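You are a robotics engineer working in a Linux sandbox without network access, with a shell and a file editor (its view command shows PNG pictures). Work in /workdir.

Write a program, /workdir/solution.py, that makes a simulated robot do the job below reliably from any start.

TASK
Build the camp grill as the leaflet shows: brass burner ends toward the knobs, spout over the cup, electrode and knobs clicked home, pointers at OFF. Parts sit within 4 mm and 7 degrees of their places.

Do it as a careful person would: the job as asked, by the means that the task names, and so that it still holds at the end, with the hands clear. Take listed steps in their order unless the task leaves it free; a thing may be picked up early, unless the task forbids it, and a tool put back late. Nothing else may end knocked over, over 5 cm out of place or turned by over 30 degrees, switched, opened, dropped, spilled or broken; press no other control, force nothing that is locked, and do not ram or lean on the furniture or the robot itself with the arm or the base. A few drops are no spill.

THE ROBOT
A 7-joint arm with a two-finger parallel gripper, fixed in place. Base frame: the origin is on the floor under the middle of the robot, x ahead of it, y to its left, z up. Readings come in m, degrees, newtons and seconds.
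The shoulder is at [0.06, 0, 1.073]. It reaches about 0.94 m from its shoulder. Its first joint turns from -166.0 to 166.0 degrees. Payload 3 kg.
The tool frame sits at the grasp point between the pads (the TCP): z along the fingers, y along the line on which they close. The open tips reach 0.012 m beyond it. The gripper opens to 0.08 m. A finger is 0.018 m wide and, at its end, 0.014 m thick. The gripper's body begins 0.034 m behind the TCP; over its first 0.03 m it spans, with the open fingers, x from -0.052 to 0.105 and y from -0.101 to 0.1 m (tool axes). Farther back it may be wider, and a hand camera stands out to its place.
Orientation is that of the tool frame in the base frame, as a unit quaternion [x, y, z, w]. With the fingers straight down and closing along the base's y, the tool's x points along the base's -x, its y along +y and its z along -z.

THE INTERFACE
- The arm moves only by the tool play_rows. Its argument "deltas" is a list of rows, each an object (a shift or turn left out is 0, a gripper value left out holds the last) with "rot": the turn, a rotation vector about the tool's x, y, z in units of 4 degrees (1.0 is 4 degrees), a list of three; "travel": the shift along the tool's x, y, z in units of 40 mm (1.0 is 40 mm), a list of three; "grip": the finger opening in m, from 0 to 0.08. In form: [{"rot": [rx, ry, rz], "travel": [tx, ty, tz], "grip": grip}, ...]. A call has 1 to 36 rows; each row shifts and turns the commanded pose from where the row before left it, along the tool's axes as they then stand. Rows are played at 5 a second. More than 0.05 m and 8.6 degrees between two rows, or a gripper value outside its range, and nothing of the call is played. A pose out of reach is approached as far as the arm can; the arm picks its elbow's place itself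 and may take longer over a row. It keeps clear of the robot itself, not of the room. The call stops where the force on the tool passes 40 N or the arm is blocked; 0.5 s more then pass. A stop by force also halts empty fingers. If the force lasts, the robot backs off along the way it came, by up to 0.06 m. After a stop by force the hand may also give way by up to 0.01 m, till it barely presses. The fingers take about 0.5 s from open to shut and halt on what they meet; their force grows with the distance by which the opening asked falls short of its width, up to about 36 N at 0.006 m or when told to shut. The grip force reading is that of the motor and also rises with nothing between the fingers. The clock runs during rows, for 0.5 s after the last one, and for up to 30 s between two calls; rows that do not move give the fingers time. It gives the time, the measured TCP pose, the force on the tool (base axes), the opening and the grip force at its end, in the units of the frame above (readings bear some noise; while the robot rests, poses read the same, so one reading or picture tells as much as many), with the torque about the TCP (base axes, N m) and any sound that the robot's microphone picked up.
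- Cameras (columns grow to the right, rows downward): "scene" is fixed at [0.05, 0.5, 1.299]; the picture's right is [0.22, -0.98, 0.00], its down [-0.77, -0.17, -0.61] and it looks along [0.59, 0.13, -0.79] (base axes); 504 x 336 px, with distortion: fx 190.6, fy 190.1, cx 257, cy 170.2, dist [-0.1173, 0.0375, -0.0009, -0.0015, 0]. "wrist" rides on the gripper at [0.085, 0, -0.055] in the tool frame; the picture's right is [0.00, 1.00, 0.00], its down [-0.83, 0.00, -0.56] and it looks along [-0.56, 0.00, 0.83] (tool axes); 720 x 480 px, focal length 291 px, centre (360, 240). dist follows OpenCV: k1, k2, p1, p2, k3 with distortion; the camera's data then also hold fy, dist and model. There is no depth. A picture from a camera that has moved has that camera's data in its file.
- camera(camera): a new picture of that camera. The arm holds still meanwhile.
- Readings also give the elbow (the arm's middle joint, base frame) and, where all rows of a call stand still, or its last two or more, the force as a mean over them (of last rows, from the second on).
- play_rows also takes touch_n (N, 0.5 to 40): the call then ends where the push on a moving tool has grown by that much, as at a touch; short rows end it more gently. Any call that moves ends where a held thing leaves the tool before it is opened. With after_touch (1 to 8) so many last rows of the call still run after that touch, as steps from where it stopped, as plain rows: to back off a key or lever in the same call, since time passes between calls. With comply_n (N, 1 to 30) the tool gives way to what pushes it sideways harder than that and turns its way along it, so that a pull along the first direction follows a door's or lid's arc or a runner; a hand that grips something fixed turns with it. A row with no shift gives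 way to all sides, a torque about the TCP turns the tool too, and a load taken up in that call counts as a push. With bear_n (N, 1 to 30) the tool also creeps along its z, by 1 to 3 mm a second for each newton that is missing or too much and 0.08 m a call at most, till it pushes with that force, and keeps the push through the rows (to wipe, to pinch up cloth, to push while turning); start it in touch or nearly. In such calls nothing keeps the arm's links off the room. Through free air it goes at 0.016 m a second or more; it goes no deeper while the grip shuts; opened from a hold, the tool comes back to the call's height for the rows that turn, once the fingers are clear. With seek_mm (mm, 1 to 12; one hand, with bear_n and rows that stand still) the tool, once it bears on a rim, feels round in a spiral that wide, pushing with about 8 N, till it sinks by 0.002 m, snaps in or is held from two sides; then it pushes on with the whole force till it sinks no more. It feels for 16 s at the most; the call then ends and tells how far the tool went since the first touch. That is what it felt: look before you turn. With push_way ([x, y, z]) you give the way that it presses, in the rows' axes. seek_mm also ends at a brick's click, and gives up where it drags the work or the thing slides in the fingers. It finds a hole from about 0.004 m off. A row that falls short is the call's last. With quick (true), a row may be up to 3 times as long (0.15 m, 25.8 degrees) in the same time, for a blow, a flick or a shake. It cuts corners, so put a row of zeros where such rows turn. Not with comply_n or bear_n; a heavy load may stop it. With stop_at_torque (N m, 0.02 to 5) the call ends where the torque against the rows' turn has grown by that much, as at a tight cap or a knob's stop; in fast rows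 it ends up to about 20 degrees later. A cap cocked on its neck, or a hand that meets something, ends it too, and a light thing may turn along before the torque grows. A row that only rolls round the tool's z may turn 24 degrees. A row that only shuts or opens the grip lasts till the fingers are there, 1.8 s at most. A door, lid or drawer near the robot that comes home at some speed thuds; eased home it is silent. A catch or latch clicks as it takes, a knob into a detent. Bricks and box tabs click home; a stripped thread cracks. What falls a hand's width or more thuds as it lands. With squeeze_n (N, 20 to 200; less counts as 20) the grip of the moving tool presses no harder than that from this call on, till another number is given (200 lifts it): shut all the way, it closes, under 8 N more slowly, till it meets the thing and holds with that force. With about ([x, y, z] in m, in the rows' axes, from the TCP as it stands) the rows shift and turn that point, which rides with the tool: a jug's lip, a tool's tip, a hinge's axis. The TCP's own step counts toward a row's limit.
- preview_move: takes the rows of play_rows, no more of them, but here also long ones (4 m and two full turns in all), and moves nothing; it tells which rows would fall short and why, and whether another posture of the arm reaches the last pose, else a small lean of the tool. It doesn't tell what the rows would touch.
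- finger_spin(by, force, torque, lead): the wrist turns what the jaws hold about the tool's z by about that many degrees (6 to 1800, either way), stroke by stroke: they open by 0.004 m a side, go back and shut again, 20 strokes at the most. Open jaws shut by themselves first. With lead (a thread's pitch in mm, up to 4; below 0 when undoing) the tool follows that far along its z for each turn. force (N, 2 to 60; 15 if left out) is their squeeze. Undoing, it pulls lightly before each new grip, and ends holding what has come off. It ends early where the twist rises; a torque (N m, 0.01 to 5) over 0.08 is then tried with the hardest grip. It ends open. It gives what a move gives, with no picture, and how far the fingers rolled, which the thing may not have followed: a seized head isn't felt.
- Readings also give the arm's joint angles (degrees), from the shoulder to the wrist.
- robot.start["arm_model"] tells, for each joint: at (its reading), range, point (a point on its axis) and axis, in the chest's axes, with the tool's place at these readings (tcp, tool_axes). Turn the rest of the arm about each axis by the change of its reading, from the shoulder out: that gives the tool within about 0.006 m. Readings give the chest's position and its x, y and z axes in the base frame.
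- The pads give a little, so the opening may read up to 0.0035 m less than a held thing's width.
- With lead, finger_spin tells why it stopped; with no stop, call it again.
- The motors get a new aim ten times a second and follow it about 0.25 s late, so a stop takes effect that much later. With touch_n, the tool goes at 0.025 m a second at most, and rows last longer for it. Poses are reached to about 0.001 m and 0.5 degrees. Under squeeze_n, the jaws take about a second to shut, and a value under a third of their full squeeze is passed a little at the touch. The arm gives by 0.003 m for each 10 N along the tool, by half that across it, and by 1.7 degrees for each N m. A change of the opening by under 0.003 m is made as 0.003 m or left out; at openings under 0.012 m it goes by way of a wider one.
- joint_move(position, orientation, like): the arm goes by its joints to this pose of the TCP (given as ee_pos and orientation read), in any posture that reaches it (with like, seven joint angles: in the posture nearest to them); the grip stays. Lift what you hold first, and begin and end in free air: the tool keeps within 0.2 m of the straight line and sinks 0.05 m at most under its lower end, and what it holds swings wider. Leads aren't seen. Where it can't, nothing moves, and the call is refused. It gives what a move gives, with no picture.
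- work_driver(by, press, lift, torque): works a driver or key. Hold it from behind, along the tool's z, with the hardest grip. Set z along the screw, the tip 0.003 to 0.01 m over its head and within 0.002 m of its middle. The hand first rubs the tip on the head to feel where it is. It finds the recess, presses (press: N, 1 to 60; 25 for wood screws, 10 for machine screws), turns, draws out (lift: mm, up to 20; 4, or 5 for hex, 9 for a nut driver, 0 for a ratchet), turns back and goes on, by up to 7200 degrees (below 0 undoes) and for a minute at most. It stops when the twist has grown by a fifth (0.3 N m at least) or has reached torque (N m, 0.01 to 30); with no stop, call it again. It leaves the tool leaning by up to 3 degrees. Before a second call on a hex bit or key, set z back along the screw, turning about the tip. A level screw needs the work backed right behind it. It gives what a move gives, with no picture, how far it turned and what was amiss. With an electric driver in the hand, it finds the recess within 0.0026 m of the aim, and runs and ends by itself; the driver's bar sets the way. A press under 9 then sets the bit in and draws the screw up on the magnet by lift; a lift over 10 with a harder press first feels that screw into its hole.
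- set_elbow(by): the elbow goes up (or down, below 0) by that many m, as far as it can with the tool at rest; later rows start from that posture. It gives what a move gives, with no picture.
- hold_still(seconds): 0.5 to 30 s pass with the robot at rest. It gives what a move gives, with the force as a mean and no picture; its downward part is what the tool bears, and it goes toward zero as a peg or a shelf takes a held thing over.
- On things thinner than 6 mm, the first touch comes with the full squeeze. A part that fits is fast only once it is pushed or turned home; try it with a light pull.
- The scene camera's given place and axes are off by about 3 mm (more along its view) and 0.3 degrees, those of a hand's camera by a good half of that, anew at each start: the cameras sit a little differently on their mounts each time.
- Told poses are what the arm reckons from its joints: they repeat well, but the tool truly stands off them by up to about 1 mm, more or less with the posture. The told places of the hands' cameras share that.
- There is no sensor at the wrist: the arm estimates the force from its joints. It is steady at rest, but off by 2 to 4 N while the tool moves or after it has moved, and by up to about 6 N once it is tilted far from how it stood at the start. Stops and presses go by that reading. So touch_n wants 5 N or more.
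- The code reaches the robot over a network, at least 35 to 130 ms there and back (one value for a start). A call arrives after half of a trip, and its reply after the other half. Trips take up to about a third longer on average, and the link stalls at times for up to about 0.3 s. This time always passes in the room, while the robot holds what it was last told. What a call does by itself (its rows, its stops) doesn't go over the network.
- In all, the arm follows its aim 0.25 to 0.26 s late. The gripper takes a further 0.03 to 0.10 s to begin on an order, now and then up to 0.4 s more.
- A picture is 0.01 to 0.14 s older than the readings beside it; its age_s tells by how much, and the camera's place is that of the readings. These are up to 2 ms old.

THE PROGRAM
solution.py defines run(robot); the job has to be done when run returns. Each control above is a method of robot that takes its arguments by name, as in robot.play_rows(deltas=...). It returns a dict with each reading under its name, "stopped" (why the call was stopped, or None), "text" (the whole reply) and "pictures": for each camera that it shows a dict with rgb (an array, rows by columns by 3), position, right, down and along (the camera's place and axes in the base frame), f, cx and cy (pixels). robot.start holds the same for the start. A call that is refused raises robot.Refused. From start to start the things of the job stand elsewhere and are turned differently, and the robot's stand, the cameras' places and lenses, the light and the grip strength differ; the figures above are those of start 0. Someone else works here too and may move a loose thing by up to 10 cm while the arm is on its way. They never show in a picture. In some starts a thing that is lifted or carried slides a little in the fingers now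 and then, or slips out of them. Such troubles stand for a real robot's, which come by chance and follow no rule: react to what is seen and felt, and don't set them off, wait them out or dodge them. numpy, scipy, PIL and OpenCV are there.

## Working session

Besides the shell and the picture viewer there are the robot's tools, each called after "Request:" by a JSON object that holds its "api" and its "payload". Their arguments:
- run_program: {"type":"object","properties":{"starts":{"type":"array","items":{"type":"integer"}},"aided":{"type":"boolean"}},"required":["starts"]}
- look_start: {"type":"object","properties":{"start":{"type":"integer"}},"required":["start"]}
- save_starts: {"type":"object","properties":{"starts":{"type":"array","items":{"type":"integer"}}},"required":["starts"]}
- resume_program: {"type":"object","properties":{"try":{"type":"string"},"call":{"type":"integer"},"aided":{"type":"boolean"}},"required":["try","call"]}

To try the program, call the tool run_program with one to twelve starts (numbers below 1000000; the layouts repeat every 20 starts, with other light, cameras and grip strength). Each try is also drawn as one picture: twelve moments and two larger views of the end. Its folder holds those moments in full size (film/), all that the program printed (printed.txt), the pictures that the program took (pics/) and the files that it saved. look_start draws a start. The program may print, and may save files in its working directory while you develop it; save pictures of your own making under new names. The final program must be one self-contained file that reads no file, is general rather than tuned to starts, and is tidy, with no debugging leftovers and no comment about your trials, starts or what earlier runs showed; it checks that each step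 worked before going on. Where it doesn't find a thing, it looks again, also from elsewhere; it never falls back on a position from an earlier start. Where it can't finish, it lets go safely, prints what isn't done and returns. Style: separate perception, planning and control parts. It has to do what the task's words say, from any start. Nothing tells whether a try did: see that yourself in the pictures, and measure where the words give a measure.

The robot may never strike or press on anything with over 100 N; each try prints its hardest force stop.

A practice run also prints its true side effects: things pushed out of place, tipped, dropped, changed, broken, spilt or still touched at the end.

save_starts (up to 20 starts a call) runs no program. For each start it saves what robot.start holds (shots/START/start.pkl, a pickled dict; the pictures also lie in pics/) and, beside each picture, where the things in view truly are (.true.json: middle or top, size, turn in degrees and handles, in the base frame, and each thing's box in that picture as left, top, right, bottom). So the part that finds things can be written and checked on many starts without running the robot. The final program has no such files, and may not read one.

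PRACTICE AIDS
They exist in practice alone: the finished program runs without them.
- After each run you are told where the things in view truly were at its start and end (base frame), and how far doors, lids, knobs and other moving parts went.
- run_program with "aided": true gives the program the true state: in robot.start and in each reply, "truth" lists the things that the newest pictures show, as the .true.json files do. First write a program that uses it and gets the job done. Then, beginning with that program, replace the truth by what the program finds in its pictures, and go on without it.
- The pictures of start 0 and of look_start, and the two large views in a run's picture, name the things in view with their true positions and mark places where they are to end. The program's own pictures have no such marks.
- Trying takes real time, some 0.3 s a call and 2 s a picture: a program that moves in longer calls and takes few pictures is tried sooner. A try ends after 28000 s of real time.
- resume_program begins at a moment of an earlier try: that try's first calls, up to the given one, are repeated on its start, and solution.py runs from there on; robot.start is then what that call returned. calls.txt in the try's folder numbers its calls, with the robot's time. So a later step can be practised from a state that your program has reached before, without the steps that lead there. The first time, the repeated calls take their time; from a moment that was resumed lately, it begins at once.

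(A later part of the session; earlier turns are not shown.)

```bash
cd /workdir; cat src/30_fit.py src/35_search.py src/40_world.py
```

```text
# ----------------------------------------------------------------------------
# Perception: fitting the models to pictures
# ----------------------------------------------------------------------------

NOMINAL_MOUNT = frame(unit([[0, 1, 0], [-0.827, 0, -0.5623], [-0.5623, 0, 0.827]]).T, (85, 0, -55))

# Bounds of log(red / green), log(green / blue) and log(green), with the table as white.
COLOURS = {
    "dark": ((-0.15, -0.20, -4.00), (0.10, 0.08, -0.70)),
    "steel": ((-0.10, -0.12, -0.70), (0.10, 0.14, 1.00)),
    "white": ((-0.10, -0.10, -0.40), (0.12, 0.20, 1.00)),
    "red": ((0.50, -0.20, -2.00), (1.20, 0.15, -0.30)),
    "tan": ((0.12, 0.23, -1.00), (0.26, 0.42, 0.00)),
    "brass": ((0.18, 0.75, -1.30), (0.50, 2.20, 0.40)),
    "orange": ((0.25, 0.50, -0.45), (0.50, 1.20, 0.70)),
}
COLOUR_BLUR = (0.05, 0.08, 0.2)


class Lens:
    """What is learnt about the wrist camera in a run: its place on the tool and its white."""

    def __init__(self):
        self.mount = NOMINAL_MOUNT
        self.white = np.full(3, 150.0)

    def likeness(self, rgb, colour):
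        """How well raw pixel values match a named colour, from 0 to 1."""
        level = np.log((rgb + 4) / (self.white + 4)).astype(np.float32)
        features = (level[..., 0] - level[..., 1], level[..., 1] - level[..., 2], level[..., 1])
        excess = sum((np.maximum(np.maximum(low - value, value - high), 0) / blur) ** 2
                     for value, low, high, blur in zip(features, *COLOURS[colour], COLOUR_BLUR))
        return np.exp(-0.5 * excess)


class View:
    """A wrist picture with the tool's pose and the finger opening that go with it."""

    def __init__(self, picture, tool, opening, lens):
        self.rgb = np.asarray(picture["rgb"])
        self.focal = float(picture["f"])
        self.centre = np.array([picture["cx"], picture["cy"]], float) - 0.5
        self.tool, self.opening, self.lens = tool, opening, lens
        self.size = np.array(self.rgb.shape[1::-1])
        self.gain = 200.0 / max(np.percentile(self.rgb[::4, ::4], 95), 20.0)
        self.image = cv2.GaussianBlur(self.rgb.astype(np.float32) * np.float32(self.gain), (0, 0), 0.6)
        self.riders = [(finger_shape(opening, 1.2), frame())]      # what rides on the tool and hides things

    @property
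    def camera(self):
        return self.tool @ self.lens.mount

    def pixels(self, in_camera):
        return in_camera[..., :2] / np.maximum(in_camera[..., 2:], 1.0) * self.focal + self.centre

    def project(self, points):
        return self.pixels(apply(inverse(self.camera), points))

    def contains(self, pixels, border=4):
        return ((pixels > border) & (pixels < self.size - (border + 1, border + 14))).all(-1)

    def shows(self, points, others=()):
        """Which points of the base frame are in the picture, with nothing known in front."""
        shown = self.contains(self.project(points))
        for shape, pose in [*((shape, self.tool @ pose) for shape, pose in self.riders), *others]:
            if shown.any():
                local = inverse(pose)
                shown[shown] = ~shape.hides(apply(local, self.camera[:3, 3]), apply(local, points[shown]), 0.3)
        return shown

    def colours(self, points):
        return sample(self.image, self.project(points)[None])[0] / self.gain


def sample(image, pixels):
    return cv2.remap(image, np.ascontiguousarray(pixels, np.float32), None, cv2.INTER_LINEAR,
                     borderMode=cv2.BORDER_REPLICATE)


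def visible_edges(view, shape, pose, others=(), reach=2):
    """The model's edge points that the view should show: points, pixels, normals, indices."""
    to_camera = inverse(view.camera) @ pose
    eye = inverse(to_camera)[:3, 3]
    points, tangents = shape.edges_from(eye)
    pixels = view.pixels(apply(to_camera, points))
    along = view.pixels(apply(to_camera, points + tangents)) - pixels
    depth = apply(to_camera, points)[:, 2]
    keep = view.contains(pixels) & (np.linalg.norm(along, axis=1) * depth > 0.2 * view.focal)
    keep[:len(shape.fine)] &= ~shape.fine | (reach * depth[:len(shape.fine)] < 1.6 * view.focal)
    keep[keep] = view.shows(apply(pose, points[keep]), others)
    keep[keep] = ~shape.hides(eye, points[keep])
    along = unit(along[keep])
    return points[keep], pixels[keep], np.c_[-along[:, 1], along[:, 0]], np.flatnonzero(keep)


def nearest_edges(view, pixels, normals, reach):
    """Along each normal, the offset in pixels of the likeliest edge, and its strength."""
    steps = np.arange(-reach - 1.0, reach + 1.01, 0.5)
    line = pixels[:, None] + steps[None, :, None] * normals[:, None]
    along = np.c_[normals[:, 1], -normals[:, 0]][:, None]
    profile = sum(sample(view.image, line + k * along) for k in (-1.5, -0.5, 0.5, 1.5)) / 4
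    slope = np.linalg.norm(profile[:, 2:] - profile[:, :-2], axis=2) / np.sqrt(3)
    left, middle, right = slope[:, :-2], slope[:, 1:-1], slope[:, 2:]
    merit = np.sqrt(middle) * np.exp(-(steps[2:-2] / reach) ** 2) * ((middle >= left) & (middle > right))
    best = np.arange(len(pixels)), merit.argmax(1)
    bend = np.minimum(left[best] - 2 * middle[best] + right[best], -1e-6)
    offset = steps[2:-2][best[1]] + np.clip(0.25 * (left[best] - right[best]) / bend, -0.25, 0.25)
    level = profile[:, 2:-2].mean(2)[best]
    return offset, np.where(merit[best] > 0, middle[best] * np.sqrt(120.0 / (level + 20.0)), 0.0)


def match_edges(view, shape, pose, reach, others=()):
    """For each edge point: its place, how a shift moves it across the edge, the gap, a weight."""
    points, pixels, normals, _ = visible_edges(view, shape, pose, others, reach)
    if not len(points):
        return np.zeros((0, 3)), np.zeros((0, 3)), np.zeros(0), np.zeros(0)
    offset, strength = nearest_edges(view, pixels, normals, reach)
    seen = apply(inverse(view.camera) @ pose, points)
    slope = np.c_[normals, -(normals * seen[:, :2]).sum(1) / seen[:, 2]] * view.focal / seen[:, 2:]
    return apply(pose, points), slope @ view.camera[:3, :3].T, offset, np.clip((strength - 1.5) / 6.0, 0.0, 1.0)


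def match_all(views, shape, pose, reach, others=()):
    matches = [match_edges(view, shape, pose, reach, others) for view in views]
    return [np.concatenate(column) for column in zip(*matches)]


def by_twist(points, slope, pivot):
    """How a twist of the thing in the frame pivot moves its edge points."""
    slope = slope @ pivot[:3, :3]
    return np.c_[slope, np.radians(np.cross(apply(inverse(pivot), points), slope))]


def robust_solve(matrix, offset, weight, slack, home, scale):
    """Least squares, held toward home, that discounts edges which disagree with the rest."""
    stiffness = 1.0 / np.asarray(slack, float) ** 2
    step = np.zeros(matrix.shape[1])
    for _ in range(5):
        trust = weight / (1 + ((offset - matrix @ step) / scale) ** 2) ** 2
        normal = matrix.T @ (matrix * trust[:, None]) + np.diag(stiffness)
        step = np.linalg.solve(normal, matrix.T @ (trust * offset) + stiffness * home)
    return step


def fit_pose(views, shape, pose, slack, reaches=(6, 4, 3, 2, 2), others=(), pivot=None, anchor=None):
    """Moves the pose till the model's edges lie on those of the pictures.

    slack tells, for the six freedoms of the frame pivot, how far the thing is likely off anchor.
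    """
    anchor = pose if anchor is None else anchor
    pivot = shift(*apply(anchor, shape.middle)) if pivot is None else pivot
    for reach in reaches:
        points, slope, offset, weight = match_all(views, shape, pose, reach, others)
        home = to_twist(inverse(pivot) @ anchor @ inverse(pose) @ pivot)
        step = robust_solve(by_twist(points, slope, pivot), offset, weight, slack, home, 0.5 * reach)
        pose = pivot @ from_twist(step) @ inverse(pivot) @ pose
    return pose


def edge_support(views, shape, pose, others=()):
    """The share of the edges in view that the pictures confirm, and their number."""
    _, _, offset, weight = match_all(views, shape, pose, 2.5, others)
    agreement = np.sqrt(weight) * np.exp(-(offset / 1.2) ** 2)
    return agreement.sum() / max(len(offset), 1), len(offset)


def colour_support(views, shape, pose, others=()):
    """How well the least matching of the model's colours in view is confirmed."""
    found = {}
    for colour, points in shape.paints:
        for view in views:
            facing = points[~shape.hides(apply(inverse(pose), view.camera[:3, 3]), points, -0.8)]
            shown = apply(pose, facing)[view.shows(apply(pose, facing), others)]
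            if len(shown):
                found.setdefault(colour, []).extend(view.lens.likeness(view.colours(shown), colour))
    return min((np.mean(values) for values in found.values()), default=0.0 if shape.paints else 1.0)


def support(views, shape, pose, others=(), colourless=0.4):
    """From 0 to 1, how well the pictures bear out that the thing is at this pose."""
    share, count = edge_support(views, shape, pose, others)
    in_view = min(1.0, count / min(len(shape.points) / 4, 100))
    return share * in_view * min(1.0, colourless + colour_support(views, shape, pose, others))


def calibrate(views, shape, pose):
    """Finds the camera's place on the tool from views of a thing that stands on the table."""
    lens, anchor, count = views[0].lens, pose, len(views)
    told, cameras = [view.tool for view in views], [view.camera for view in views]
    for reach in (10, 8, 8, 6, 6, 5, 4, 3, 3, 2, 2, 2):
        play = (0.1, 0.1, 0.1, 0.02, 0.02, 0.02) if reach > 5 else (0.4, 0.4, 0.4, 0.05, 0.05, 0.05)
        slack = np.r_[20, 20, 0.3, 0.05, 0.05, 5, 3, 3, 3, 0.4, 0.4, 0.4, np.tile(play, count)]
        equations = []
        for number, view in enumerate(views):
            points, slope, offset, weight = match_edges(view, shape, pose, reach)
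            by_camera = -by_twist(points, slope, view.camera)
            by_view = np.kron(np.eye(count)[number], by_camera)
            equations.append((np.c_[by_twist(points, slope, pose), by_camera, by_view], offset, weight))
        home = [inverse(pose) @ anchor, inverse(lens.mount) @ NOMINAL_MOUNT]
        home += [inverse(camera) @ tool @ lens.mount for camera, tool in zip(cameras, told)]
        step = robust_solve(*(np.concatenate(column) for column in zip(*equations)), slack,
                            np.concatenate([to_twist(way) for way in home]), 0.5 * reach).reshape(-1, 6)
        pose, lens.mount = pose @ from_twist(step[0]), lens.mount @ from_twist(step[1])
        cameras = [camera @ from_twist(step[1]) @ from_twist(own) for camera, own in zip(cameras, step[2:])]
        for view, camera in zip(views, cameras):
            view.tool = camera @ inverse(lens.mount)
    return pose


def table_white(views, points):
    """The colour of the bare table: the light share of what is seen at these points."""
    colours = np.vstack([view.colours(points[view.shows(points)]) for view in views])
    level = colours.min(1)
    low, high = np.percentile(level, [65, 90])
    return np.median(colours[(level >= low) & (level <= high)], 0)
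# ----------------------------------------------------------------------------
# Perception: searching a stretch of the table for a thing
# ----------------------------------------------------------------------------

class Overview:
    """Views laid flat on level planes over a square, to try a model at all its places at once."""

    DIRECTIONS = 18

    def __init__(self, views, centre, half_width, cell):
        self.views, self.cell = views, cell
        self.count = 2 * int(half_width / cell)
        self.corner = np.array(centre[:2]) - (self.count - 1) / 2 * cell
        self.masks = [self._clear_pixels(view) for view in views]
        self.layers = {}

    @staticmethod
    def _clear_pixels(view):
        mask = np.zeros(view.rgb.shape[:2], np.float32)
        mask[3:-16, 3:-3] = 1
        for shape, pose in view.riders:
            for corners in shape.corners:
                outline = cv2.convexHull(view.project(apply(view.tool @ pose, corners)).astype(np.int32))
                cv2.fillConvexPoly(mask, outline, 0)
        return cv2.erode(mask, np.ones((5, 5)))

    def _flat(self, view, image, height, fineness):
        """The image on the level plane, with fineness pixels to a cell."""
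        size = self.cell / fineness
        origin = self.corner - (self.cell - size) / 2
        plane = inverse(view.camera)[:3] @ [[size, 0, origin[0]], [0, size, origin[1]], [0, 0, height], [0, 0, 1]]
        lens = np.array([[view.focal, 0, view.centre[0]], [0, view.focal, view.centre[1]], [0, 0, 1]])
        flat = cv2.warpPerspective(image, lens @ plane, (self.count * fineness,) * 2,
                                   flags=cv2.INTER_LINEAR | cv2.WARP_INVERSE_MAP)
        if image.ndim == 2:
            steps = np.arange(self.count * fineness)
            flat *= plane[2, 0] * steps + plane[2, 1] * steps[:, None] + plane[2, 2] > 40
        return flat

    def _edges(self, view, height):
        """Edge strength, from 0 to 1, as a vector at twice the edge's angle."""
        flat = np.sqrt(self._flat(view, view.image, height, 2) + 10)
        dx, dy = (cv2.Sobel(flat, cv2.CV_32F, *order, scale=0.125) for order in ((1, 0), (0, 1)))
        xx, yy, xy = (cv2.transform(a * b, np.ones((1, 3))) for a, b in ((dx, dx), (dy, dy), (dx, dy)))
        vector = np.dstack([yy - xx, -2 * xy]) / (xx + yy + 0.15)[..., None]
        return cv2.resize(cv2.GaussianBlur(vector, (0, 0), 1.0), (self.count,) * 2, interpolation=cv2.INTER_AREA)

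    def layer(self, colour, height):
        """Maps of a colour, or of edges in each direction where colour is None, over all views."""
        if (colour, height) not in self.layers:
            total, weights = 0.0, 0.02
            for view, mask in zip(self.views, self.masks):
                weight = self._flat(view, mask, height, 1)[..., None]
                if not weight.any():
                    continue
                if colour is None:
                    found = self._edges(view, height)
                else:
                    found = view.lens.likeness(self._flat(view, view.image, height, 1) / view.gain, colour)[..., None]
                total, weights = total + weight * found, weights + weight
            mean = total / weights + np.zeros((self.count, self.count, 1 if colour else 2))
            if colour is None:
                angle = 2 * np.pi * np.arange(self.DIRECTIONS) / self.DIRECTIONS
                mean = mean @ [np.cos(angle), np.sin(angle)]
            self.layers[colour, height] = np.ascontiguousarray(mean.transpose(2, 0, 1), np.float32)
        return self.layers[colour, height]

    def _probes(self, shape, rest):
        """What a thing at rest shows from above: (colour, point, edge angle, weight)."""
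        eye = apply(inverse(rest), (0, 0, 1e4))
        points, tangents = shape.edges_from(eye)
        tangents = tangents @ rest[:3, :3].T
        keep = (np.abs(tangents[:, 2]) < 0.5) & ~shape.hides(eye, points)
        keep[:len(shape.fine)] &= ~shape.fine
        chosen = np.flatnonzero(keep)[::keep.sum() // 120 + 1]
        probes = [(None, apply(rest, points[k]), np.arctan2(tangents[k, 1], tangents[k, 0]), 2 / len(chosen))
                  for k in chosen]
        spots = {}
        for colour, points in shape.paints:
            for point in points[~shape.hides(eye, points, -0.8)]:
                spots.setdefault(colour, []).append(apply(rest, point))
        return probes + [(colour, point, 0.0, 1 / len(points) / len(spots))
                         for colour, points in spots.items() for point in points]

    def likely_poses(self, shape, rest, span, number):
        """The best few poses of a thing that lies as in rest, turned by up to span."""
        probes = self._probes(shape, rest)
        points = np.array([probe[1] for probe in probes])
        heights = [int(4 * round(z / 4)) for z in points[:, 2]]
        radius = np.linalg.norm(points[:, :2], axis=1).max() / self.cell
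        count = self.count
        best, best_yaw = np.full((count, count), -1.0, np.float32), np.zeros((count, count))
        for yaw in np.linspace(0, span, int(np.radians(span) * radius / 1.5) + 4, endpoint=False):
            score = np.zeros((count, count), np.float32)
            cells = np.round(apply(turn(z=yaw), points)[:, :2] / self.cell).astype(int)
            for (colour, _, angle, weight), (dx, dy), height in zip(probes, cells, heights):
                maps = self.layer(colour, height)
                found = maps[round((angle + np.radians(yaw)) / np.pi * len(maps)) % len(maps)]
                target = score[max(0, -dy):count - max(0, dy), max(0, -dx):count - max(0, dx)]
                target += np.float32(weight) * found[max(0, dy):count + min(0, dy), max(0, dx):count + min(0, dx)]
            best_yaw[score > best] = yaw
            best = np.maximum(best, score)
        rows, columns = np.nonzero(best >= cv2.dilate(best, np.ones((7, 7))))
        order = np.argsort(-best[rows, columns])[:number]
        return [planar(*(self.corner + self.cell * np.array([x, y])), 0, best_yaw[y, x]) @ rest
                for y, x in zip(rows[order], columns[order])]


RESTING = (6, 6, 1.5, 0.1, 0.1, 4)


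def overlap(shape, a, b):
    """Whether a thing at pose b would have its middle within one at pose a."""
    middle = apply(inverse(a) @ b, shape.middle)
    return bool(((middle > shape.hull.min(0) - 4) & (middle < shape.hull.max(0) + 4)).all())


def half_turned(shape, pose):
    pivot = shift(*apply(pose, shape.middle))
    return pivot @ turn(z=180) @ inverse(pivot) @ pose


def crowded(shape, pose, others):
    """Whether a thing at this pose would reach well into one of the others."""
    points = apply(pose, shape.middle + 0.8 * (shape.points - shape.middle))
    return any(other.touches(apply(inverse(place), points), -0.8) for other, place in others)


def ranked(views, kind, guesses, others, reach=4):
    """The guesses fitted to the views, as (support, pose), best first and each place once."""
    found = []
    for pose in guesses:
        pose = fit_pose(views, kind.shape, pose, RESTING, (reach, 4, 3, 2), others)
        if not crowded(kind.shape, pose, others):
            found.append((support(views, kind.shape, pose, others), pose))
    distinct = []
    for quality, pose in sorted(found, key=lambda entry: -entry[0]):
        if not any(overlap(kind.shape, better, pose) for _, better in distinct):
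            distinct.append((quality, pose))
    return distinct


def candidates(overview, kind, rests, others, number=6):
    """Where in the overview a thing of this kind may be, lying as in one of the rests."""
    guesses = [pose for rest in rests for pose in overview.likely_poses(kind.shape, rest, kind.span, number)]
    if kind.span > 180:
        guesses += [half_turned(kind.shape, pose) for pose in guesses]
    return ranked(overview.views, kind, guesses, others, 2 * overview.cell)


def resting_on(floor, shape, pose):
    """The pose, with the thing's middle over the origin and its lowest point at the height floor."""
    return shift(*-apply(pose, shape.middle)[:2], floor - apply(pose, shape.hull)[:, 2].min()) @ pose
# ----------------------------------------------------------------------------
# Perception: what stands where
# ----------------------------------------------------------------------------

FOUND, STILL_THERE = 0.45, 0.35
HELD_FAST, SLID = (0.3, 0.2, 0.4, 0.15, 0.15, 0.2), (0.7, 0.3, 1.0, 0.7, 1.0, 0.5)
STANDING, ASKEW = (5, 5, 0.3, 0.05, 0.05, 4), (5, 5, 3, 3, 3, 4)
WORK_AREA = (400.0, 380.0), 620.0
GUARD_CLIPS = {LONG_GUARD: (PLATE_TRAY, [(0, 142)]), SHORT_GUARD: (BURNER_TRAY, [(-20, 142), (20, 105)])}
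PACKED_IN = {PLATE: PLATE_TRAY, CUP: PLATE_TRAY, KNOB: PLATE_TRAY, ELECTRODE: PLATE_TRAY,
             SHIELD: BURNER_TRAY, BURNER: BURNER_TRAY}


@dataclass(eq=False)
class Thing:
    kind: Kind
    pose: np.ndarray
    seat: int = None            # the number of the kind's seat, once it is in place
    support: float = 0.0

    @property
    def middle(self):
        return apply(self.pose, self.kind.shape.middle)


class World:
    """The things on the table, as last seen."""

    def __init__(self):
        self.things = []

    def all(self, kind):
        return [thing for thing in self.things if thing.kind is kind]

    def one(self, kind):
        return next(iter(self.all(kind)), None)

    def loose(self, kind):
        return [thing for thing in self.all(kind) if thing.seat is None]

    def free_seats(self, kind):
        return [seat for seat in range(len(kind.seats)) if all(thing.seat != seat for thing in self.all(kind))]

    def others(self, *left_out):
        return [(thing.kind.shape, thing.pose) for thing in self.things if thing not in left_out]

    def seat_pose(self, kind, seat):
        return self.one(FIREBOX).pose @ kind.seats[seat]

    def seated_in(self, thing):
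        return [part for part in self.things if part.seat is not None and thing.kind is FIREBOX]

    def place(self, thing, pose):
        """Notes a thing's new pose; the parts in the firebox go along with it."""
        for part in self.seated_in(thing):
            part.pose = pose @ inverse(thing.pose) @ part.pose
        thing.pose = pose

    def scene(self, thing):
        """The thing's shape, and what else there is. The firebox is one body with the parts in it."""
        parts, shape = self.seated_in(thing), Shape(4)
        for part in [thing, *parts]:
            shape.attach(part.kind.shape, inverse(thing.pose) @ part.pose, part is thing or part.kind is PLATE)
        return shape, self.others(thing, *parts)

    def refit(self, thing, views, reach=8):
        """Fits a thing anew near where it was last seen; tells whether it is there."""
        shape, others = self.scene(thing)
        guesses = [(thing.pose, 0.0)]
        if thing.kind.span > 180 and thing.seat is None and thing.kind.grips:
            guesses.append((half_turned(shape, thing.pose), 0.02))
        slacks = [(STANDING, 0.0)] + [(ASKEW, 0.12)] * bool(thing.kind.grips)
        found = []
        for (guess, handicap), (slack, doubt) in product(guesses, slacks):
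            pose = fit_pose(views, shape, guess, slack, (reach, (reach + 3) / 2, 3, 2, 2), others)
            found.append((support(views, shape, pose, others, 0.75) - doubt - handicap, pose))
        thing.support, pose = max(found, key=lambda entry: entry[0])
        if thing.support > STILL_THERE:
            self.place(thing, pose)
        return thing.support > STILL_THERE

    def _add(self, kind, found):
        for quality, pose in found:
            if quality > FOUND and len(self.all(kind)) < kind.count:
                if not any(overlap(kind.shape, thing.pose, pose) for thing in self.all(kind)):
                    self.things.append(Thing(kind, pose))

    def find_furnishings(self, views):
        """Finds the firebox, the leaflet and the two trays, whose closed ends face away from the robot."""
        overview = Overview(views, *WORK_AREA, 4.0)
        for kind in (FIREBOX, LEAFLET):
            if not self.all(kind):
                self._add(kind, candidates(overview, kind, [shift(z=TABLE_TOP)], self.others(), 4))
        kinds = [kind for kind in (PLATE_TRAY, BURNER_TRAY) if not self.all(kind)]
        options = [candidates(overview, kind, [shift(z=TABLE_TOP)], self.others(), 4) for kind in kinds]
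        choices = [choice for choice in product(*options)
                   if len(choice) < 2 or not overlap(PLATE_TRAY.shape, choice[0][1], choice[1][1])]
        best = max(choices, key=lambda choice: sum(quality for quality, _ in choice), default=())
        for kind, (quality, pose) in zip(kinds, best):
            self._add(kind, [(quality + 0.1, pose if pose[:2, 1] @ pose[:2, 3] > 0 else pose @ turn(z=180))])

    def find_parts(self, views):
        """Looks for the parts that are missing, in and round the trays they are packed in."""
        for kind, (tray, clips) in GUARD_CLIPS.items():
            if self.all(tray) and len(self.all(kind)) < kind.count:
                guesses = [self.one(tray).pose @ shift(x, y, TRAY_FLOOR) for x, y in clips]
                self._add(kind, ranked(views, kind, guesses, self.others()))
        overviews = {tray: Overview(views, self.one(tray).pose[:3, 3], 300, 2.0)
                     for tray in (PLATE_TRAY, BURNER_TRAY) if self.all(tray)}
        for kind, tray in PACKED_IN.items():
            if tray in overviews and len(self.all(kind)) < kind.count:
                rests = [raised(rest, TABLE_TOP + TRAY_FLOOR) for rest in kind.rests]
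                self._add(kind, candidates(overviews[tray], kind, rests, self.others()))

    def missing(self):
        return [kind for kind in ORDER if len(self.all(kind)) < kind.count]

    def in_view(self, thing, views):
        shape, others = self.scene(thing)
        return edge_support(views, shape, thing.pose, others)[1] > min(len(shape.points) / 2, 150)

    def find_moved(self, thing, views):
        """Looks for the firebox, a tray or the leaflet round where it stood; tells whether it was found."""
        shape, others = self.scene(thing)
        found = candidates(Overview(views, thing.pose[:3, 3], 360, 3.0), replace(thing.kind, shape=shape),
                           [shift(z=TABLE_TOP)], others if thing.kind is FIREBOX else [])
        found = [(quality, pose) for quality, pose in found if gap(pose, thing.pose)[0] < 160 and quality > STILL_THERE]
        if found:
            pose = found[0][1]
            self.place(thing, pose @ turn(z=180 * (thing.kind.span == 180 and gap(pose, thing.pose)[1] > 90)))
        return bool(found)

    def find_stray(self, kind, views, centre, half_width):
        """Looks for a part that may lie any way up on whatever is near."""
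        levels = {TABLE_TOP + 2} | {thing.pose[2, 3] + top for thing in self.things for top in thing.kind.tops
                                    if np.abs(thing.middle - centre)[:2].max() < half_width + 100}
        floors = [level for level in sorted(levels) if not any(0 < level - other < 4 for other in levels)]
        overview = Overview(views, centre, half_width, 2.0)
        rests = [resting_on(floor, kind.shape, rest) for floor in floors for rest in (*kind.rests, *kind.tumbles)]
        self._add(kind, candidates(overview, kind, rests, self.others(), 3))

    def take_stock(self, views):
        """Checks all that the views show. Parts that are gone are forgotten, and those knocked askew are loose."""
        for thing in sorted(self.things, key=lambda thing: bool(thing.kind.grips)):
            if self.in_view(thing, views) and not self.refit(thing, views):
                if thing.kind.grips:
                    self.things.remove(thing)
                else:
                    self.find_moved(thing, views)
            elif thing.seat is not None and not self.sits_well(thing):
                thing.seat = None

    def sits_well(self, thing):
        shape, seat = thing.kind.shape, self.seat_pose(thing.kind, thing.seat)
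        angle = min(gap(thing.pose, pose)[1] for pose in turned_alike(thing.kind, seat, 2))
        return np.linalg.norm(thing.middle - apply(seat, shape.middle)) < 3.5 and angle < 6


def find_in_hand(view, shape, expected, pried):
    """How well the picture bears out a held thing, and its pose in the tool frame.

    It may have slid, and it has sagged as far as it has pried the fingers open.
    """
    if pried > 0.25:
        expected = turn(x=-4 * pried * np.sign(apply(expected, shape.middle)[1])) @ expected
    down = -view.tool[2, :3] * (1, 0, 1)
    slides = [*(shift(*way * down) for way in (-2, 0, 2, 4, 6, 9, 12)), *(shift(way) for way in (-3, -1.5, 1.5, 3)),
              *(turn(y=angle) for angle in (-8, -4, 4, 8)), *(turn(x=angle) for angle in (-4, 4))]
    found = []
    for guess, slack, doubt in [(expected, HELD_FAST, 0.0), *((slide @ expected, SLID, 0.1) for slide in slides)]:
        pose = fit_pose([view], shape, view.tool @ guess, slack, (4, 4, 3, 2, 2), pivot=view.tool)
        found.append((support([view], shape, pose, colourless=0.75) - doubt, inverse(view.tool) @ pose))
    return max(found, key=lambda entry: entry[0])
```

```bash
cd /workdir; cat src/50_kinematics.py src/55_relief.py src/60_planner.py src/70_arm.py
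```

```text
# ----------------------------------------------------------------------------
# Planning: the arm's kinematics
# ----------------------------------------------------------------------------

class Kinematics:
    """The arm as seven turning axes; works on many postures at once."""

    def __init__(self, model, chest):
        self.zero = np.array(model["at"], float)
        self.low, self.high = np.array(model["range"], float).T
        self.axes = unit(model["axis"])
        self.anchors = 1000 * (np.array(model["point"]) + chest)
        rotation = Rotation.from_matrix(np.array(model["tool_axes"]).T).as_matrix()
        self.home = frame(rotation, 1000 * (np.array(model["tcp"]) + chest))
        self.cross = np.cross(np.eye(3)[None], self.axes[:, None])

    def forward(self, joints):
        """Tool poses, and a point on each joint's axis with its direction."""
        angles = np.radians(np.atleast_2d(joints) - self.zero)
        rotation = np.tile(np.eye(3), (len(angles), 1, 1))
        position = np.zeros((len(angles), 3))
        anchors, axes = [], []
        for k in range(7):
            anchors.append(rotation @ self.anchors[k] + position)
            axes.append(rotation @ self.axes[k])
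            angle = angles[:, k, None, None]
            cross = self.cross[k]
            rotation = rotation @ (np.eye(3) + np.sin(angle) * cross + (1 - np.cos(angle)) * (cross @ cross))
            position = anchors[-1] - rotation @ self.anchors[k]
        poses = np.tile(np.eye(4), (len(angles), 1, 1))
        poses[:, :3, :3] = rotation @ self.home[:3, :3]
        poses[:, :3, 3] = rotation @ self.home[:3, 3] + position
        return poses, np.stack(anchors, 1), np.stack(axes, 1)

    def refine(self, targets, joints, steps=40, margin=3.0):
        """Joint angles for the targets near the given ones, and how far each falls short."""
        targets, joints = np.asarray(targets), np.array(joints, float)
        for step in range(steps + 1):
            poses, anchors, axes = self.forward(joints)
            swing = Rotation.from_matrix(targets[:, :3, :3] @ poses[:, :3, :3].transpose(0, 2, 1)).as_rotvec()
            error = np.c_[(targets[:, :3, 3] - poses[:, :3, 3]) / 300, swing]
            if step == steps:
                return joints, 300 * np.linalg.norm(error, axis=1)
            jacobian = np.concatenate([np.cross(axes, poses[:, None, :3, 3] - anchors) / 300, axes], 2)
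            room = np.minimum(joints - self.low, self.high - joints) - margin
            give = np.clip(room / 15, 0.05, 1.0)[:, :, None] * jacobian
            solver = give @ np.linalg.inv(jacobian.transpose(0, 2, 1) @ give + 1e-3 * np.eye(6))
            wish = np.zeros_like(joints)
            if step < steps - 10:
                wish[:, 2] = -0.3 * np.radians(joints[:, 2])
                wish += np.radians(np.clip(self.low + 25 - joints, 0, None) - np.clip(joints - self.high + 25, 0, None))
            change = wish + (solver @ (error - (wish[:, None] @ jacobian)[:, 0])[:, :, None])[:, :, 0]
            change /= np.maximum(1, np.abs(change).max(1, keepdims=True) / 0.35)
            joints = np.clip(joints + np.degrees(change), self.low + margin, self.high - margin)

    def solve(self, targets):
        """Elbow-up postures for the targets, and how far each falls short."""
        targets = np.asarray(targets)
        offset = targets[:, :3, 3] - 200 * targets[:, :3, 2] - self.anchors[0]
        seeds = np.tile([0.0, 15, 0, 115, 0, 50, 0], (len(targets), 1))
        seeds[:, 0] = np.degrees(np.arctan2(offset[:, 1], offset[:, 0]))
        heading = np.degrees(np.arctan2(-targets[:, 0, 1], targets[:, 1, 1]))
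        middle = (self.low[6] + self.high[6]) / 2
        seeds[:, 6] = np.clip(middle + wrap(seeds[:, 0] - heading - middle), self.low[6] + 5, self.high[6] - 5)
        return self.refine(targets, seeds)

    def strain(self, joints):
        """Zero for an easy posture; grows near the joints' ends and at full stretch."""
        room = np.minimum(joints - self.low, self.high - joints)
        cramped = (np.clip(1 - room / 20, 0, None) ** 2).sum(-1)
        stretched = np.clip((55 - joints[..., 3]) / 20, 0, None) ** 2
        return cramped + stretched + 0.3 * (joints[..., 2] / 60) ** 2 + 0.1 * (joints[..., 6] / 180) ** 2
# ----------------------------------------------------------------------------
# Planning: free space above the table
# ----------------------------------------------------------------------------

class Relief:
    """How high things stand over each square mm. What is above it can also leave straight up."""

    BORDER = 90

    def __init__(self, things, heading):
        local = [(shape, turn(z=-heading) @ pose) for shape, pose in things]
        outline = np.vstack([apply(pose, shape.hull) for shape, pose in local])[:, :2]
        corner = outline.min(0) - self.BORDER
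        self.to_map = shift(*-corner) @ turn(z=-heading)
        heights = np.full((outline.max(0) + self.BORDER - corner).astype(int), TABLE_TOP, np.float32)
        for shape, pose in things:
            for planes, corners in zip(shape.planes, shape.corners):
                self._stamp(heights, planes @ inverse(self.to_map @ pose), apply(self.to_map @ pose, corners))
        self.maps = {0: heights}

    @staticmethod
    def _stamp(heights, planes, corners):
        low, high = np.floor(corners.min(0)).astype(int), np.ceil(corners.max(0)).astype(int) + 1
        x, y = np.ogrid[low[0]:high[0], low[1]:high[1]]
        top, bottom = corners[:, 2].max() + 0 * (x + y), corners[:, 2].min() + 0 * (x + y)
        for a, b, c, d in planes:
            level = (0.3 * np.hypot(a, b) - d - a * x - b * y) / (c if abs(c) > 1e-6 else 1e-6)
            top, bottom = (np.minimum(top, level), bottom) if c > -1e-6 else (top, np.maximum(bottom, level))
        patch = heights[low[0]:high[0], low[1]:high[1]]
        patch[:] = np.maximum(patch, np.where(top >= bottom, top, 0))

    def room(self, poses, points, *margins):
        """For each margin and pose, how far the points stay above things widened by that margin."""
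        for margin in margins:
            if margin not in self.maps:
                self.maps[margin] = cv2.dilate(self.maps[0], np.ones((2 * margin + 1,) * 2, np.uint8))
        poses, points = (self.to_map @ np.reshape(poses, (-1, 4, 4))).astype(np.float32), np.float32(points).T
        rows, columns = self.maps[0].shape
        rooms = []
        for some in np.array_split(poses, len(poses) * points.shape[1] // 200000 + 1):
            x, y, z = (some[:, :3, :3] @ points + some[:, :3, 3:]).transpose(1, 0, 2)
            cells = np.clip(x + 0.5, 0, rows - 1).astype(int) * columns + np.clip(y + 0.5, 0, columns - 1).astype(int)
            rooms.append([(z - self.maps[margin].ravel()[cells]).min(1) for margin in margins])
        return np.hstack(rooms)
# ----------------------------------------------------------------------------
# Planning: grips, viewpoints and routes
# ----------------------------------------------------------------------------

RELEASE_GAP = 3.5
FINGER_PLAY = {14: 0.0, 9: 0.2, 5: 0.6, 3: 1.2}     # spare opening before a grip, and its cost


@dataclass
class Plan:
    """How to take a part and which of the targets to put it at, or else the way to slide it free."""
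    grip: Grip
    opening: float
    cost: float
    target: int = None
    way: list = None


def heading_of(tool):
    return np.degrees(np.arctan2(-tool[0, 1], tool[1, 1]))


def spread(toll, start):
    """The least sum of tolls from the start to each cell of a grid."""
    distance = np.full(toll.shape, np.inf)
    distance[start] = 0
    for _ in range(max(toll.shape)):
        distance = np.minimum(distance, minimum_filter(distance, 3) + toll)
        for axis in range(toll.ndim):
            distance = np.minimum(distance, minimum_filter(distance, np.eye(toll.ndim, dtype=int)[axis] * 2 + 1) + 0.7 * toll)
    return distance


def trace_back(distance, end):
    """The cells from the start to the end."""
    way = [np.array(end)]
    while distance[tuple(way[0])] > 0:
        near = np.clip(way[0] + grid_of(*[(-1, 0, 1)] * distance.ndim).astype(int), 0, np.array(distance.shape) - 1)
        way.insert(0, near[distance[tuple(near.T)].argmin()])
    return way


class Planner:
    """Chooses tool poses that the arm reaches and that keep the hand clear of things."""

    def __init__(self, kinematics, world):
        self.kinematics, self.world = kinematics, world
        self.hand, self.coarse_hand = hand_shape().skin(4), hand_shape().skin(14)
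        self.shut_fingers = finger_shape(0.1).skin(2)

    def relief(self, *left_out):
        return Relief(self.world.others(*left_out), yaw_of(self.world.one(FIREBOX).pose))

    def fingers(self, opening):
        return self.shut_fingers + np.sign(self.shut_fingers[:, 1:2]) * (0, opening / 2, 0)

    def body(self, opening, load=None):
        """Points on all that travels with the tool; load is a shape with its pose in the tool frame."""
        points = [self.coarse_hand, self.fingers(opening)[::12]]
        return np.vstack(points + ([apply(load[1], load[0].skin(12))] if load else []))

    def finger_risk(self, relief, poses, opening):
        rooms = relief.room(poses, self.fingers(opening), 0, 1, 2, 4)
        return np.where(rooms[0] < 0.4, np.inf, np.dot((1.0, 0.6, 0.3), np.array(rooms[1:]) < 0.4))

    def hand_risk(self, relief, poses):
        near, far = relief.room(poses, self.hand, 2, 7)
        return np.where(near < 1.5, np.inf, np.clip(1 - far / 8, 0, 1))

    def effort(self, relief, poses):
        """Postures for the poses and their strain, which is endless where the arm can't go."""
        joints, short = self.kinematics.solve(poses)
        _, anchors, _ = self.kinematics.forward(joints)
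        blocked = short > 0.5
        for share in (0.0, 0.3, 0.6):
            link = anchors[:, 4] + share * (anchors[:, 3] - anchors[:, 4])
            blocked |= relief.room([shift(*point) for point in link], [(0, 0, 0)], 70)[0] < 75
        return joints, np.where(blocked, np.inf, self.kinematics.strain(joints))

    def _rate(self, relief, poses, costs, steepest):
        """Adds the hand's risk and the arm's strain to the costs; also gives the postures."""
        costs = np.where(-poses[:, 2, 2] < np.cos(np.radians(steepest)), np.inf, costs)
        joints = np.zeros((len(poses), 7))
        for measure in ("hand", "arm"):
            good = np.isfinite(costs)
            if good.any() and measure == "hand":
                costs[good] += self.hand_risk(relief, poses[good])
            elif good.any():
                joints[good], strain = self.effort(relief, poses[good])
                costs[good] += strain + self.effort(relief, shift(z=70) @ poses[good])[1]
        return costs, joints

    def _rate_grips(self, relief, holds, costs, steepest):
        """The same for pairs of a part's pose and a grip, both at rest and tipped up."""
        if any(grip.tilt for _, grip in holds):
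            poses = np.array([raised(pose @ tipped(grip.tilt) @ grip.tool, 30) for pose, grip in holds])
            costs = self._rate(relief, poses, costs, 90)[0]
        return self._rate(relief, np.array([pose @ grip.tool for pose, grip in holds]), costs, steepest)

    def usable(self, thing, grips):
        """The grips that keep the hand off the thing itself and come from above as it now lies."""
        return [grip for grip in grips if (thing.pose @ grip.tool)[2, 2] < -0.7
                and not thing.kind.shape.touches(apply(grip.tool, self.hand), 3)]

    def plans(self, thing, targets, steepest=50, relief=None):
        """The ways to take the thing and to put it at one of the target poses, best first."""
        relief, grips = relief or self.relief(thing), self.usable(thing, thing.kind.grips)
        if not grips:
            return []
        picks = np.array([thing.pose @ grip.tool for grip in grips])
        options = np.array([[self.finger_risk(relief, [pick], grip.width + play)[0] + cost
                             for play, cost in FINGER_PLAY.items()] for grip, pick in zip(grips, picks)])
        options[np.isinf(options[:, -1])] = np.inf
        openings = np.array(list(FINGER_PLAY))[options.argmin(1)] + [grip.width for grip in grips]
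        costs = options.min(1) + [grip.cost for grip in grips]
        costs, pick_joints = self._rate_grips(relief, [(thing.pose, grip) for grip in grips], costs, 50)
        pairs = list(product(np.flatnonzero(np.isfinite(costs)), range(len(targets))))
        if not pairs:
            return []
        places = [(targets[target], grips[k]) for k, target in pairs]
        totals = [costs[k] + self.finger_risk(relief, [pose @ grip.tool], grip.width + RELEASE_GAP)[0]
                  for (k, _), (pose, grip) in zip(pairs, places)]
        totals, place_joints = self._rate_grips(relief, places, totals, steepest)
        totals += np.abs(place_joints - pick_joints[[k for k, _ in pairs]])[:, 4:].sum(1) / 300
        return [Plan(grips[pairs[n][0]], openings[pairs[n][0]], totals[n], pairs[n][1])
                for n in np.argsort(totals) if np.isfinite(totals[n])]

    def slide(self, thing, targets, steepest=50):
        """For a hemmed-in thing: where to press on it, and its way to a place where it can be gripped."""
        relief, shape = self.relief(thing), thing.kind.shape
        presses = self.usable(thing, thing.kind.presses)
        length = np.ptp(shape.hull, axis=0).max()
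        steps = np.arange(-30, 31) * np.clip(length / 25, 2, 3.5)
        turns = np.arange(-90, 91, 10) if length < 60 else np.zeros(1)      # long things don't turn along
        size = (len(turns), len(steps), len(steps))
        poses = np.repeat([shift(*thing.middle) @ turn(z=angle) @ shift(*-thing.middle) @ thing.pose
                           for angle in turns], len(steps) ** 2, axis=0)
        poses[:, :2, 3] += np.tile(grid_of(steps, steps), (len(turns), 1))
        skin = shape.skin(length / 16) + 2 * thing.pose[2, :3]
        rubbing = np.dot((60, 6, 1), np.array(relief.room(poses, skin, 0, 1, 4)) < 0)
        moves = (poses - thing.pose) @ [*shape.middle, 1]
        near = (rubbing < 60) | (np.linalg.norm(moves, axis=1) < 6)
        start, ways = tuple(np.array(size) // 2), []
        for press in sorted(presses, key=lambda press: press.cost):
            toll = np.full(len(poses), np.inf)
            clear = relief.room(poses[near] @ press.tool, self.body(press.width), 2)[0] > 0
            toll[near] = np.where(clear, 1 + rubbing[near], np.inf)
            toll = toll.reshape(size) + np.abs(turns)[:, None, None] / 90
            if not np.isfinite(toll[start] + self._rate(relief, (thing.pose @ press.tool)[None], [0.0], 50)[0][0]):
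                continue
            distance = spread(toll, start)
            behind = moves[:, :2] @ (thing.middle - (thing.pose @ press.tool)[:3, 3])[:2] > -1
            reached = np.flatnonzero(np.isfinite(distance.ravel()) & (rubbing < 6) & behind)
            total = distance.ravel()[reached] + self._cramp(relief, thing, poses[reached])
            for end in reached[np.argsort(total)[:40:8]]:
                if self.plans(Thing(thing.kind, poses[end]), targets, steepest, relief):
                    way = trace_back(distance, np.unravel_index(end, size))
                    way = [inverse(thing.pose) @ poses[np.ravel_multi_index(cell, size)] for cell in way]
                    ways.append(Plan(press, press.width, total[reached == end][0], way=way))
                    break
            if len(ways) > 1:
                break
        return min(ways, key=lambda plan: plan.cost, default=None)

    def _cramp(self, relief, thing, poses):
        """For each pose of the thing, how little room its easiest grips would have."""
        best = np.full(len(poses), np.inf)
        for grip in sorted(self.usable(thing, thing.kind.grips), key=lambda grip: grip.cost)[:3]:
            rooms = relief.room(poses @ grip.tool, self.body(grip.width + 5), 1, 3, 6, 10)
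            best = np.minimum(best, np.dot((1000, 40, 15, 5), np.array(rooms) < 0.3))
        return best

    def best_plan(self, thing, targets, steepest):
        """A roomy grip if there is one; else a slide; else any grip."""
        plan = next(iter(self.plans(thing, targets, steepest)), None)
        if plan is None or plan.opening < plan.grip.width + 5:
            return self.slide(thing, targets, steepest) or plan
        return plan

    def viewpoint(self, point, distance, heading, body, pitch=-12):
        """A free tool pose with the point in clear view, as near as may be to the wishes."""
        relief = self.relief()
        ray = NOMINAL_MOUNT[:3, :3] @ unit((0, -0.15, 1))
        wishes = grid_of(np.arange(-180, 180, 15), (0, -15, 15, 30), (0, 30, 70, 120))
        poses = np.array([shift(*point) @ tool_down(heading + turned, pitch + leaned)
                          @ shift(*(-NOMINAL_MOUNT[:3, 3] - (distance + back) * ray)) for turned, leaned, back in wishes])
        costs = np.abs(wishes) @ (1 / 45, 1 / 25, 1 / 40) + self.effort(relief, poses)[1]
        costs[relief.room(poses, body, 15)[0] < 15] = np.inf
        return poses[costs.argmin()] if np.isfinite(costs.min()) else None

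    def lookout(self, pose, way, body):
        """The pose, drawn along way as far as is free, so that the camera sees past the hanging plate."""
        relief = self.relief()
        poses = np.array([shift(*step * way) @ pose for step in (130, 110, 90, 70)])
        free = np.isfinite(self.effort(relief, poses)[1]) & (relief.room(poses, body, 15)[0] > 12)
        return poses[free.argmax()] if free.any() else pose

    def routes(self, start, joints, goal, body, relief):
        """Ways from start to goal, lowest first: straight up, across above all things, straight down."""
        goal_joints = self.kinematics.solve([goal])[0][0]
        expected = (goal_joints - joints) @ (1, 0, 1, 0, 0, 0, -1)
        swing = expected + wrap(heading_of(goal) - heading_of(start) - expected)
        unswung = frame(turn(z=-swing)[:3, :3] @ goal[:3, :3], goal[:3, 3])
        distance, angle = gap(start, unswung)
        shares = np.linspace(0, 1, int(np.clip(max(distance / 20, (angle + abs(swing)) / 8), 2, 30)) + 1)
        inward = unit((self.kinematics.anchors[0] - (start + goal)[:3, 3] / 2) * (1, 1, 0))
        routes = []
        for bow in (0, 80, -80, 160):
            poses = np.array([blend(start, unswung, share) for share in shares])
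            poses[:, :3, :3] = [turn(z=share * swing)[:3, :3] for share in shares] @ poses[:, :3, :3]
            poses[:, :3, 3] += np.outer(bow * np.sin(np.pi * shares), inward)
            lack = 12 - relief.room(poses, body, 15)[0]
            level = np.where(lack > 0, poses[:, 2, 3] + lack, 0).max()
            poses[:, 2, 3] = np.maximum(poses[:, 2, 3], level)
            routes.append((poses[:, 2, 3].mean() + abs(bow) / 3, list(poses)))
        return [poses for _, poses in sorted(routes, key=lambda route: route[0])]
# ----------------------------------------------------------------------------
# Control: the robot's tools in mm and degrees
# ----------------------------------------------------------------------------

class Trouble(Exception):
    """A step did not go as it should."""


class Dropped(Trouble):
    """The held thing left the fingers."""


def row_between(a, b):
    twist = to_twist(inverse(a) @ b)
    return {"travel": (twist[:3] / 40).tolist(), "rot": (twist[3:] / 4).tolist()}


class Arm:
    """Moves the tool along poses, works the fingers and takes pictures."""

    def __init__(self, robot):
        self.robot = robot
        self.kinematics = Kinematics(robot.start["arm_model"], robot.start["chest position"])
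        self.lens = Lens()
        self.camera_offsets = []
        self.clicks = 0
        self._note(robot.start)

    def _note(self, reply):
        self.reply = reply
        rotation = Rotation.from_quat(reply["orientation"]).as_matrix()
        self.pose = frame(rotation, 1000 * np.array(reply["ee_pos"]))
        self.joints = np.array(reply["joint angles"], float)
        self.opening = 1000 * reply["gripper_width"]
        self.force = np.array(reply["contact_force"], float)
        self.stopped = reply["stopped"]
        self.clicks += any(sound in str(reply.get("heard")) for sound in ("click", "snap"))

    def play(self, rows, **options):
        """Plays the rows; tells whether they ran to their end."""
        for first in range(0, len(rows), 36):
            self._note(self.robot.play_rows(deltas=rows[first:first + 36], **options))
            if "left the tool" in str(self.stopped):
                raise Dropped("a part slipped from the fingers")
            if self.stopped:
                return False
        return True

    def rows(self, poses, step, start=None):
        """Rows of at most step mm through the poses."""
        rows, last = [], self.pose if start is None else start
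        for pose in poses:
            distance, angle = gap(last, pose)
            count = int(max(distance / step, angle / 8.3)) + 1
            between = [blend(last, pose, k / count) for k in range(count + 1)]
            rows += [row_between(a, b) for a, b in zip(between[:-1], between[1:])]
            last = pose
        return rows

    def move(self, pose, step=20.0, **options):
        return self.play(self.rows([pose], step), **options)

    def can_follow(self, poses):
        rows = [row_between(a, b) for a, b in zip([self.pose, *poses], poses)]
        return "row" not in str(self.robot.preview_move(deltas=rows).get("would fall short"))

    def take_route(self, route, goal):
        """Up to the route, along it and down to the goal, with a pause at each corner."""
        rise, fall = (abs(a[2, 3] - b[2, 3]) > 3 for a, b in ((self.pose, route[0]), (route[-1], goal)))
        return self.play(self.rows(route[:1], 18) + [{}] * int(rise) + self.rows(route[1:], 35, route[0])
                         + [{}] * int(fall) + self.rows([goal], 18, route[-1]))

    def raise_elbow(self):
        self._note(self.robot.set_elbow(by=0.25))

    def set_fingers(self, opening, **options):
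        self.play([{"grip": float(np.clip(opening, 0, 80)) / 1000}], **options)

    def rest(self, seconds=0.5):
        self._note(self.robot.hold_still(seconds=seconds))

    def look(self):
        """A wrist picture. Its camera data tell the tool's pose more finely than the readings."""
        self.rest()
        picture = self.robot.camera(camera="wrist")["pictures"]["wrist"]
        axes = np.array([picture["right"], picture["down"], picture["along"]]).T
        camera = frame(Rotation.from_matrix(axes).as_matrix(), 1000 * np.array(picture["position"]))
        tool = camera @ inverse(NOMINAL_MOUNT)
        self.camera_offsets.append(tool[:3, 3] - self.pose[:3, 3])
        self.pose = shift(*-np.mean(self.camera_offsets, 0)) @ tool
        return View(picture, self.pose, self.opening, self.lens)
```

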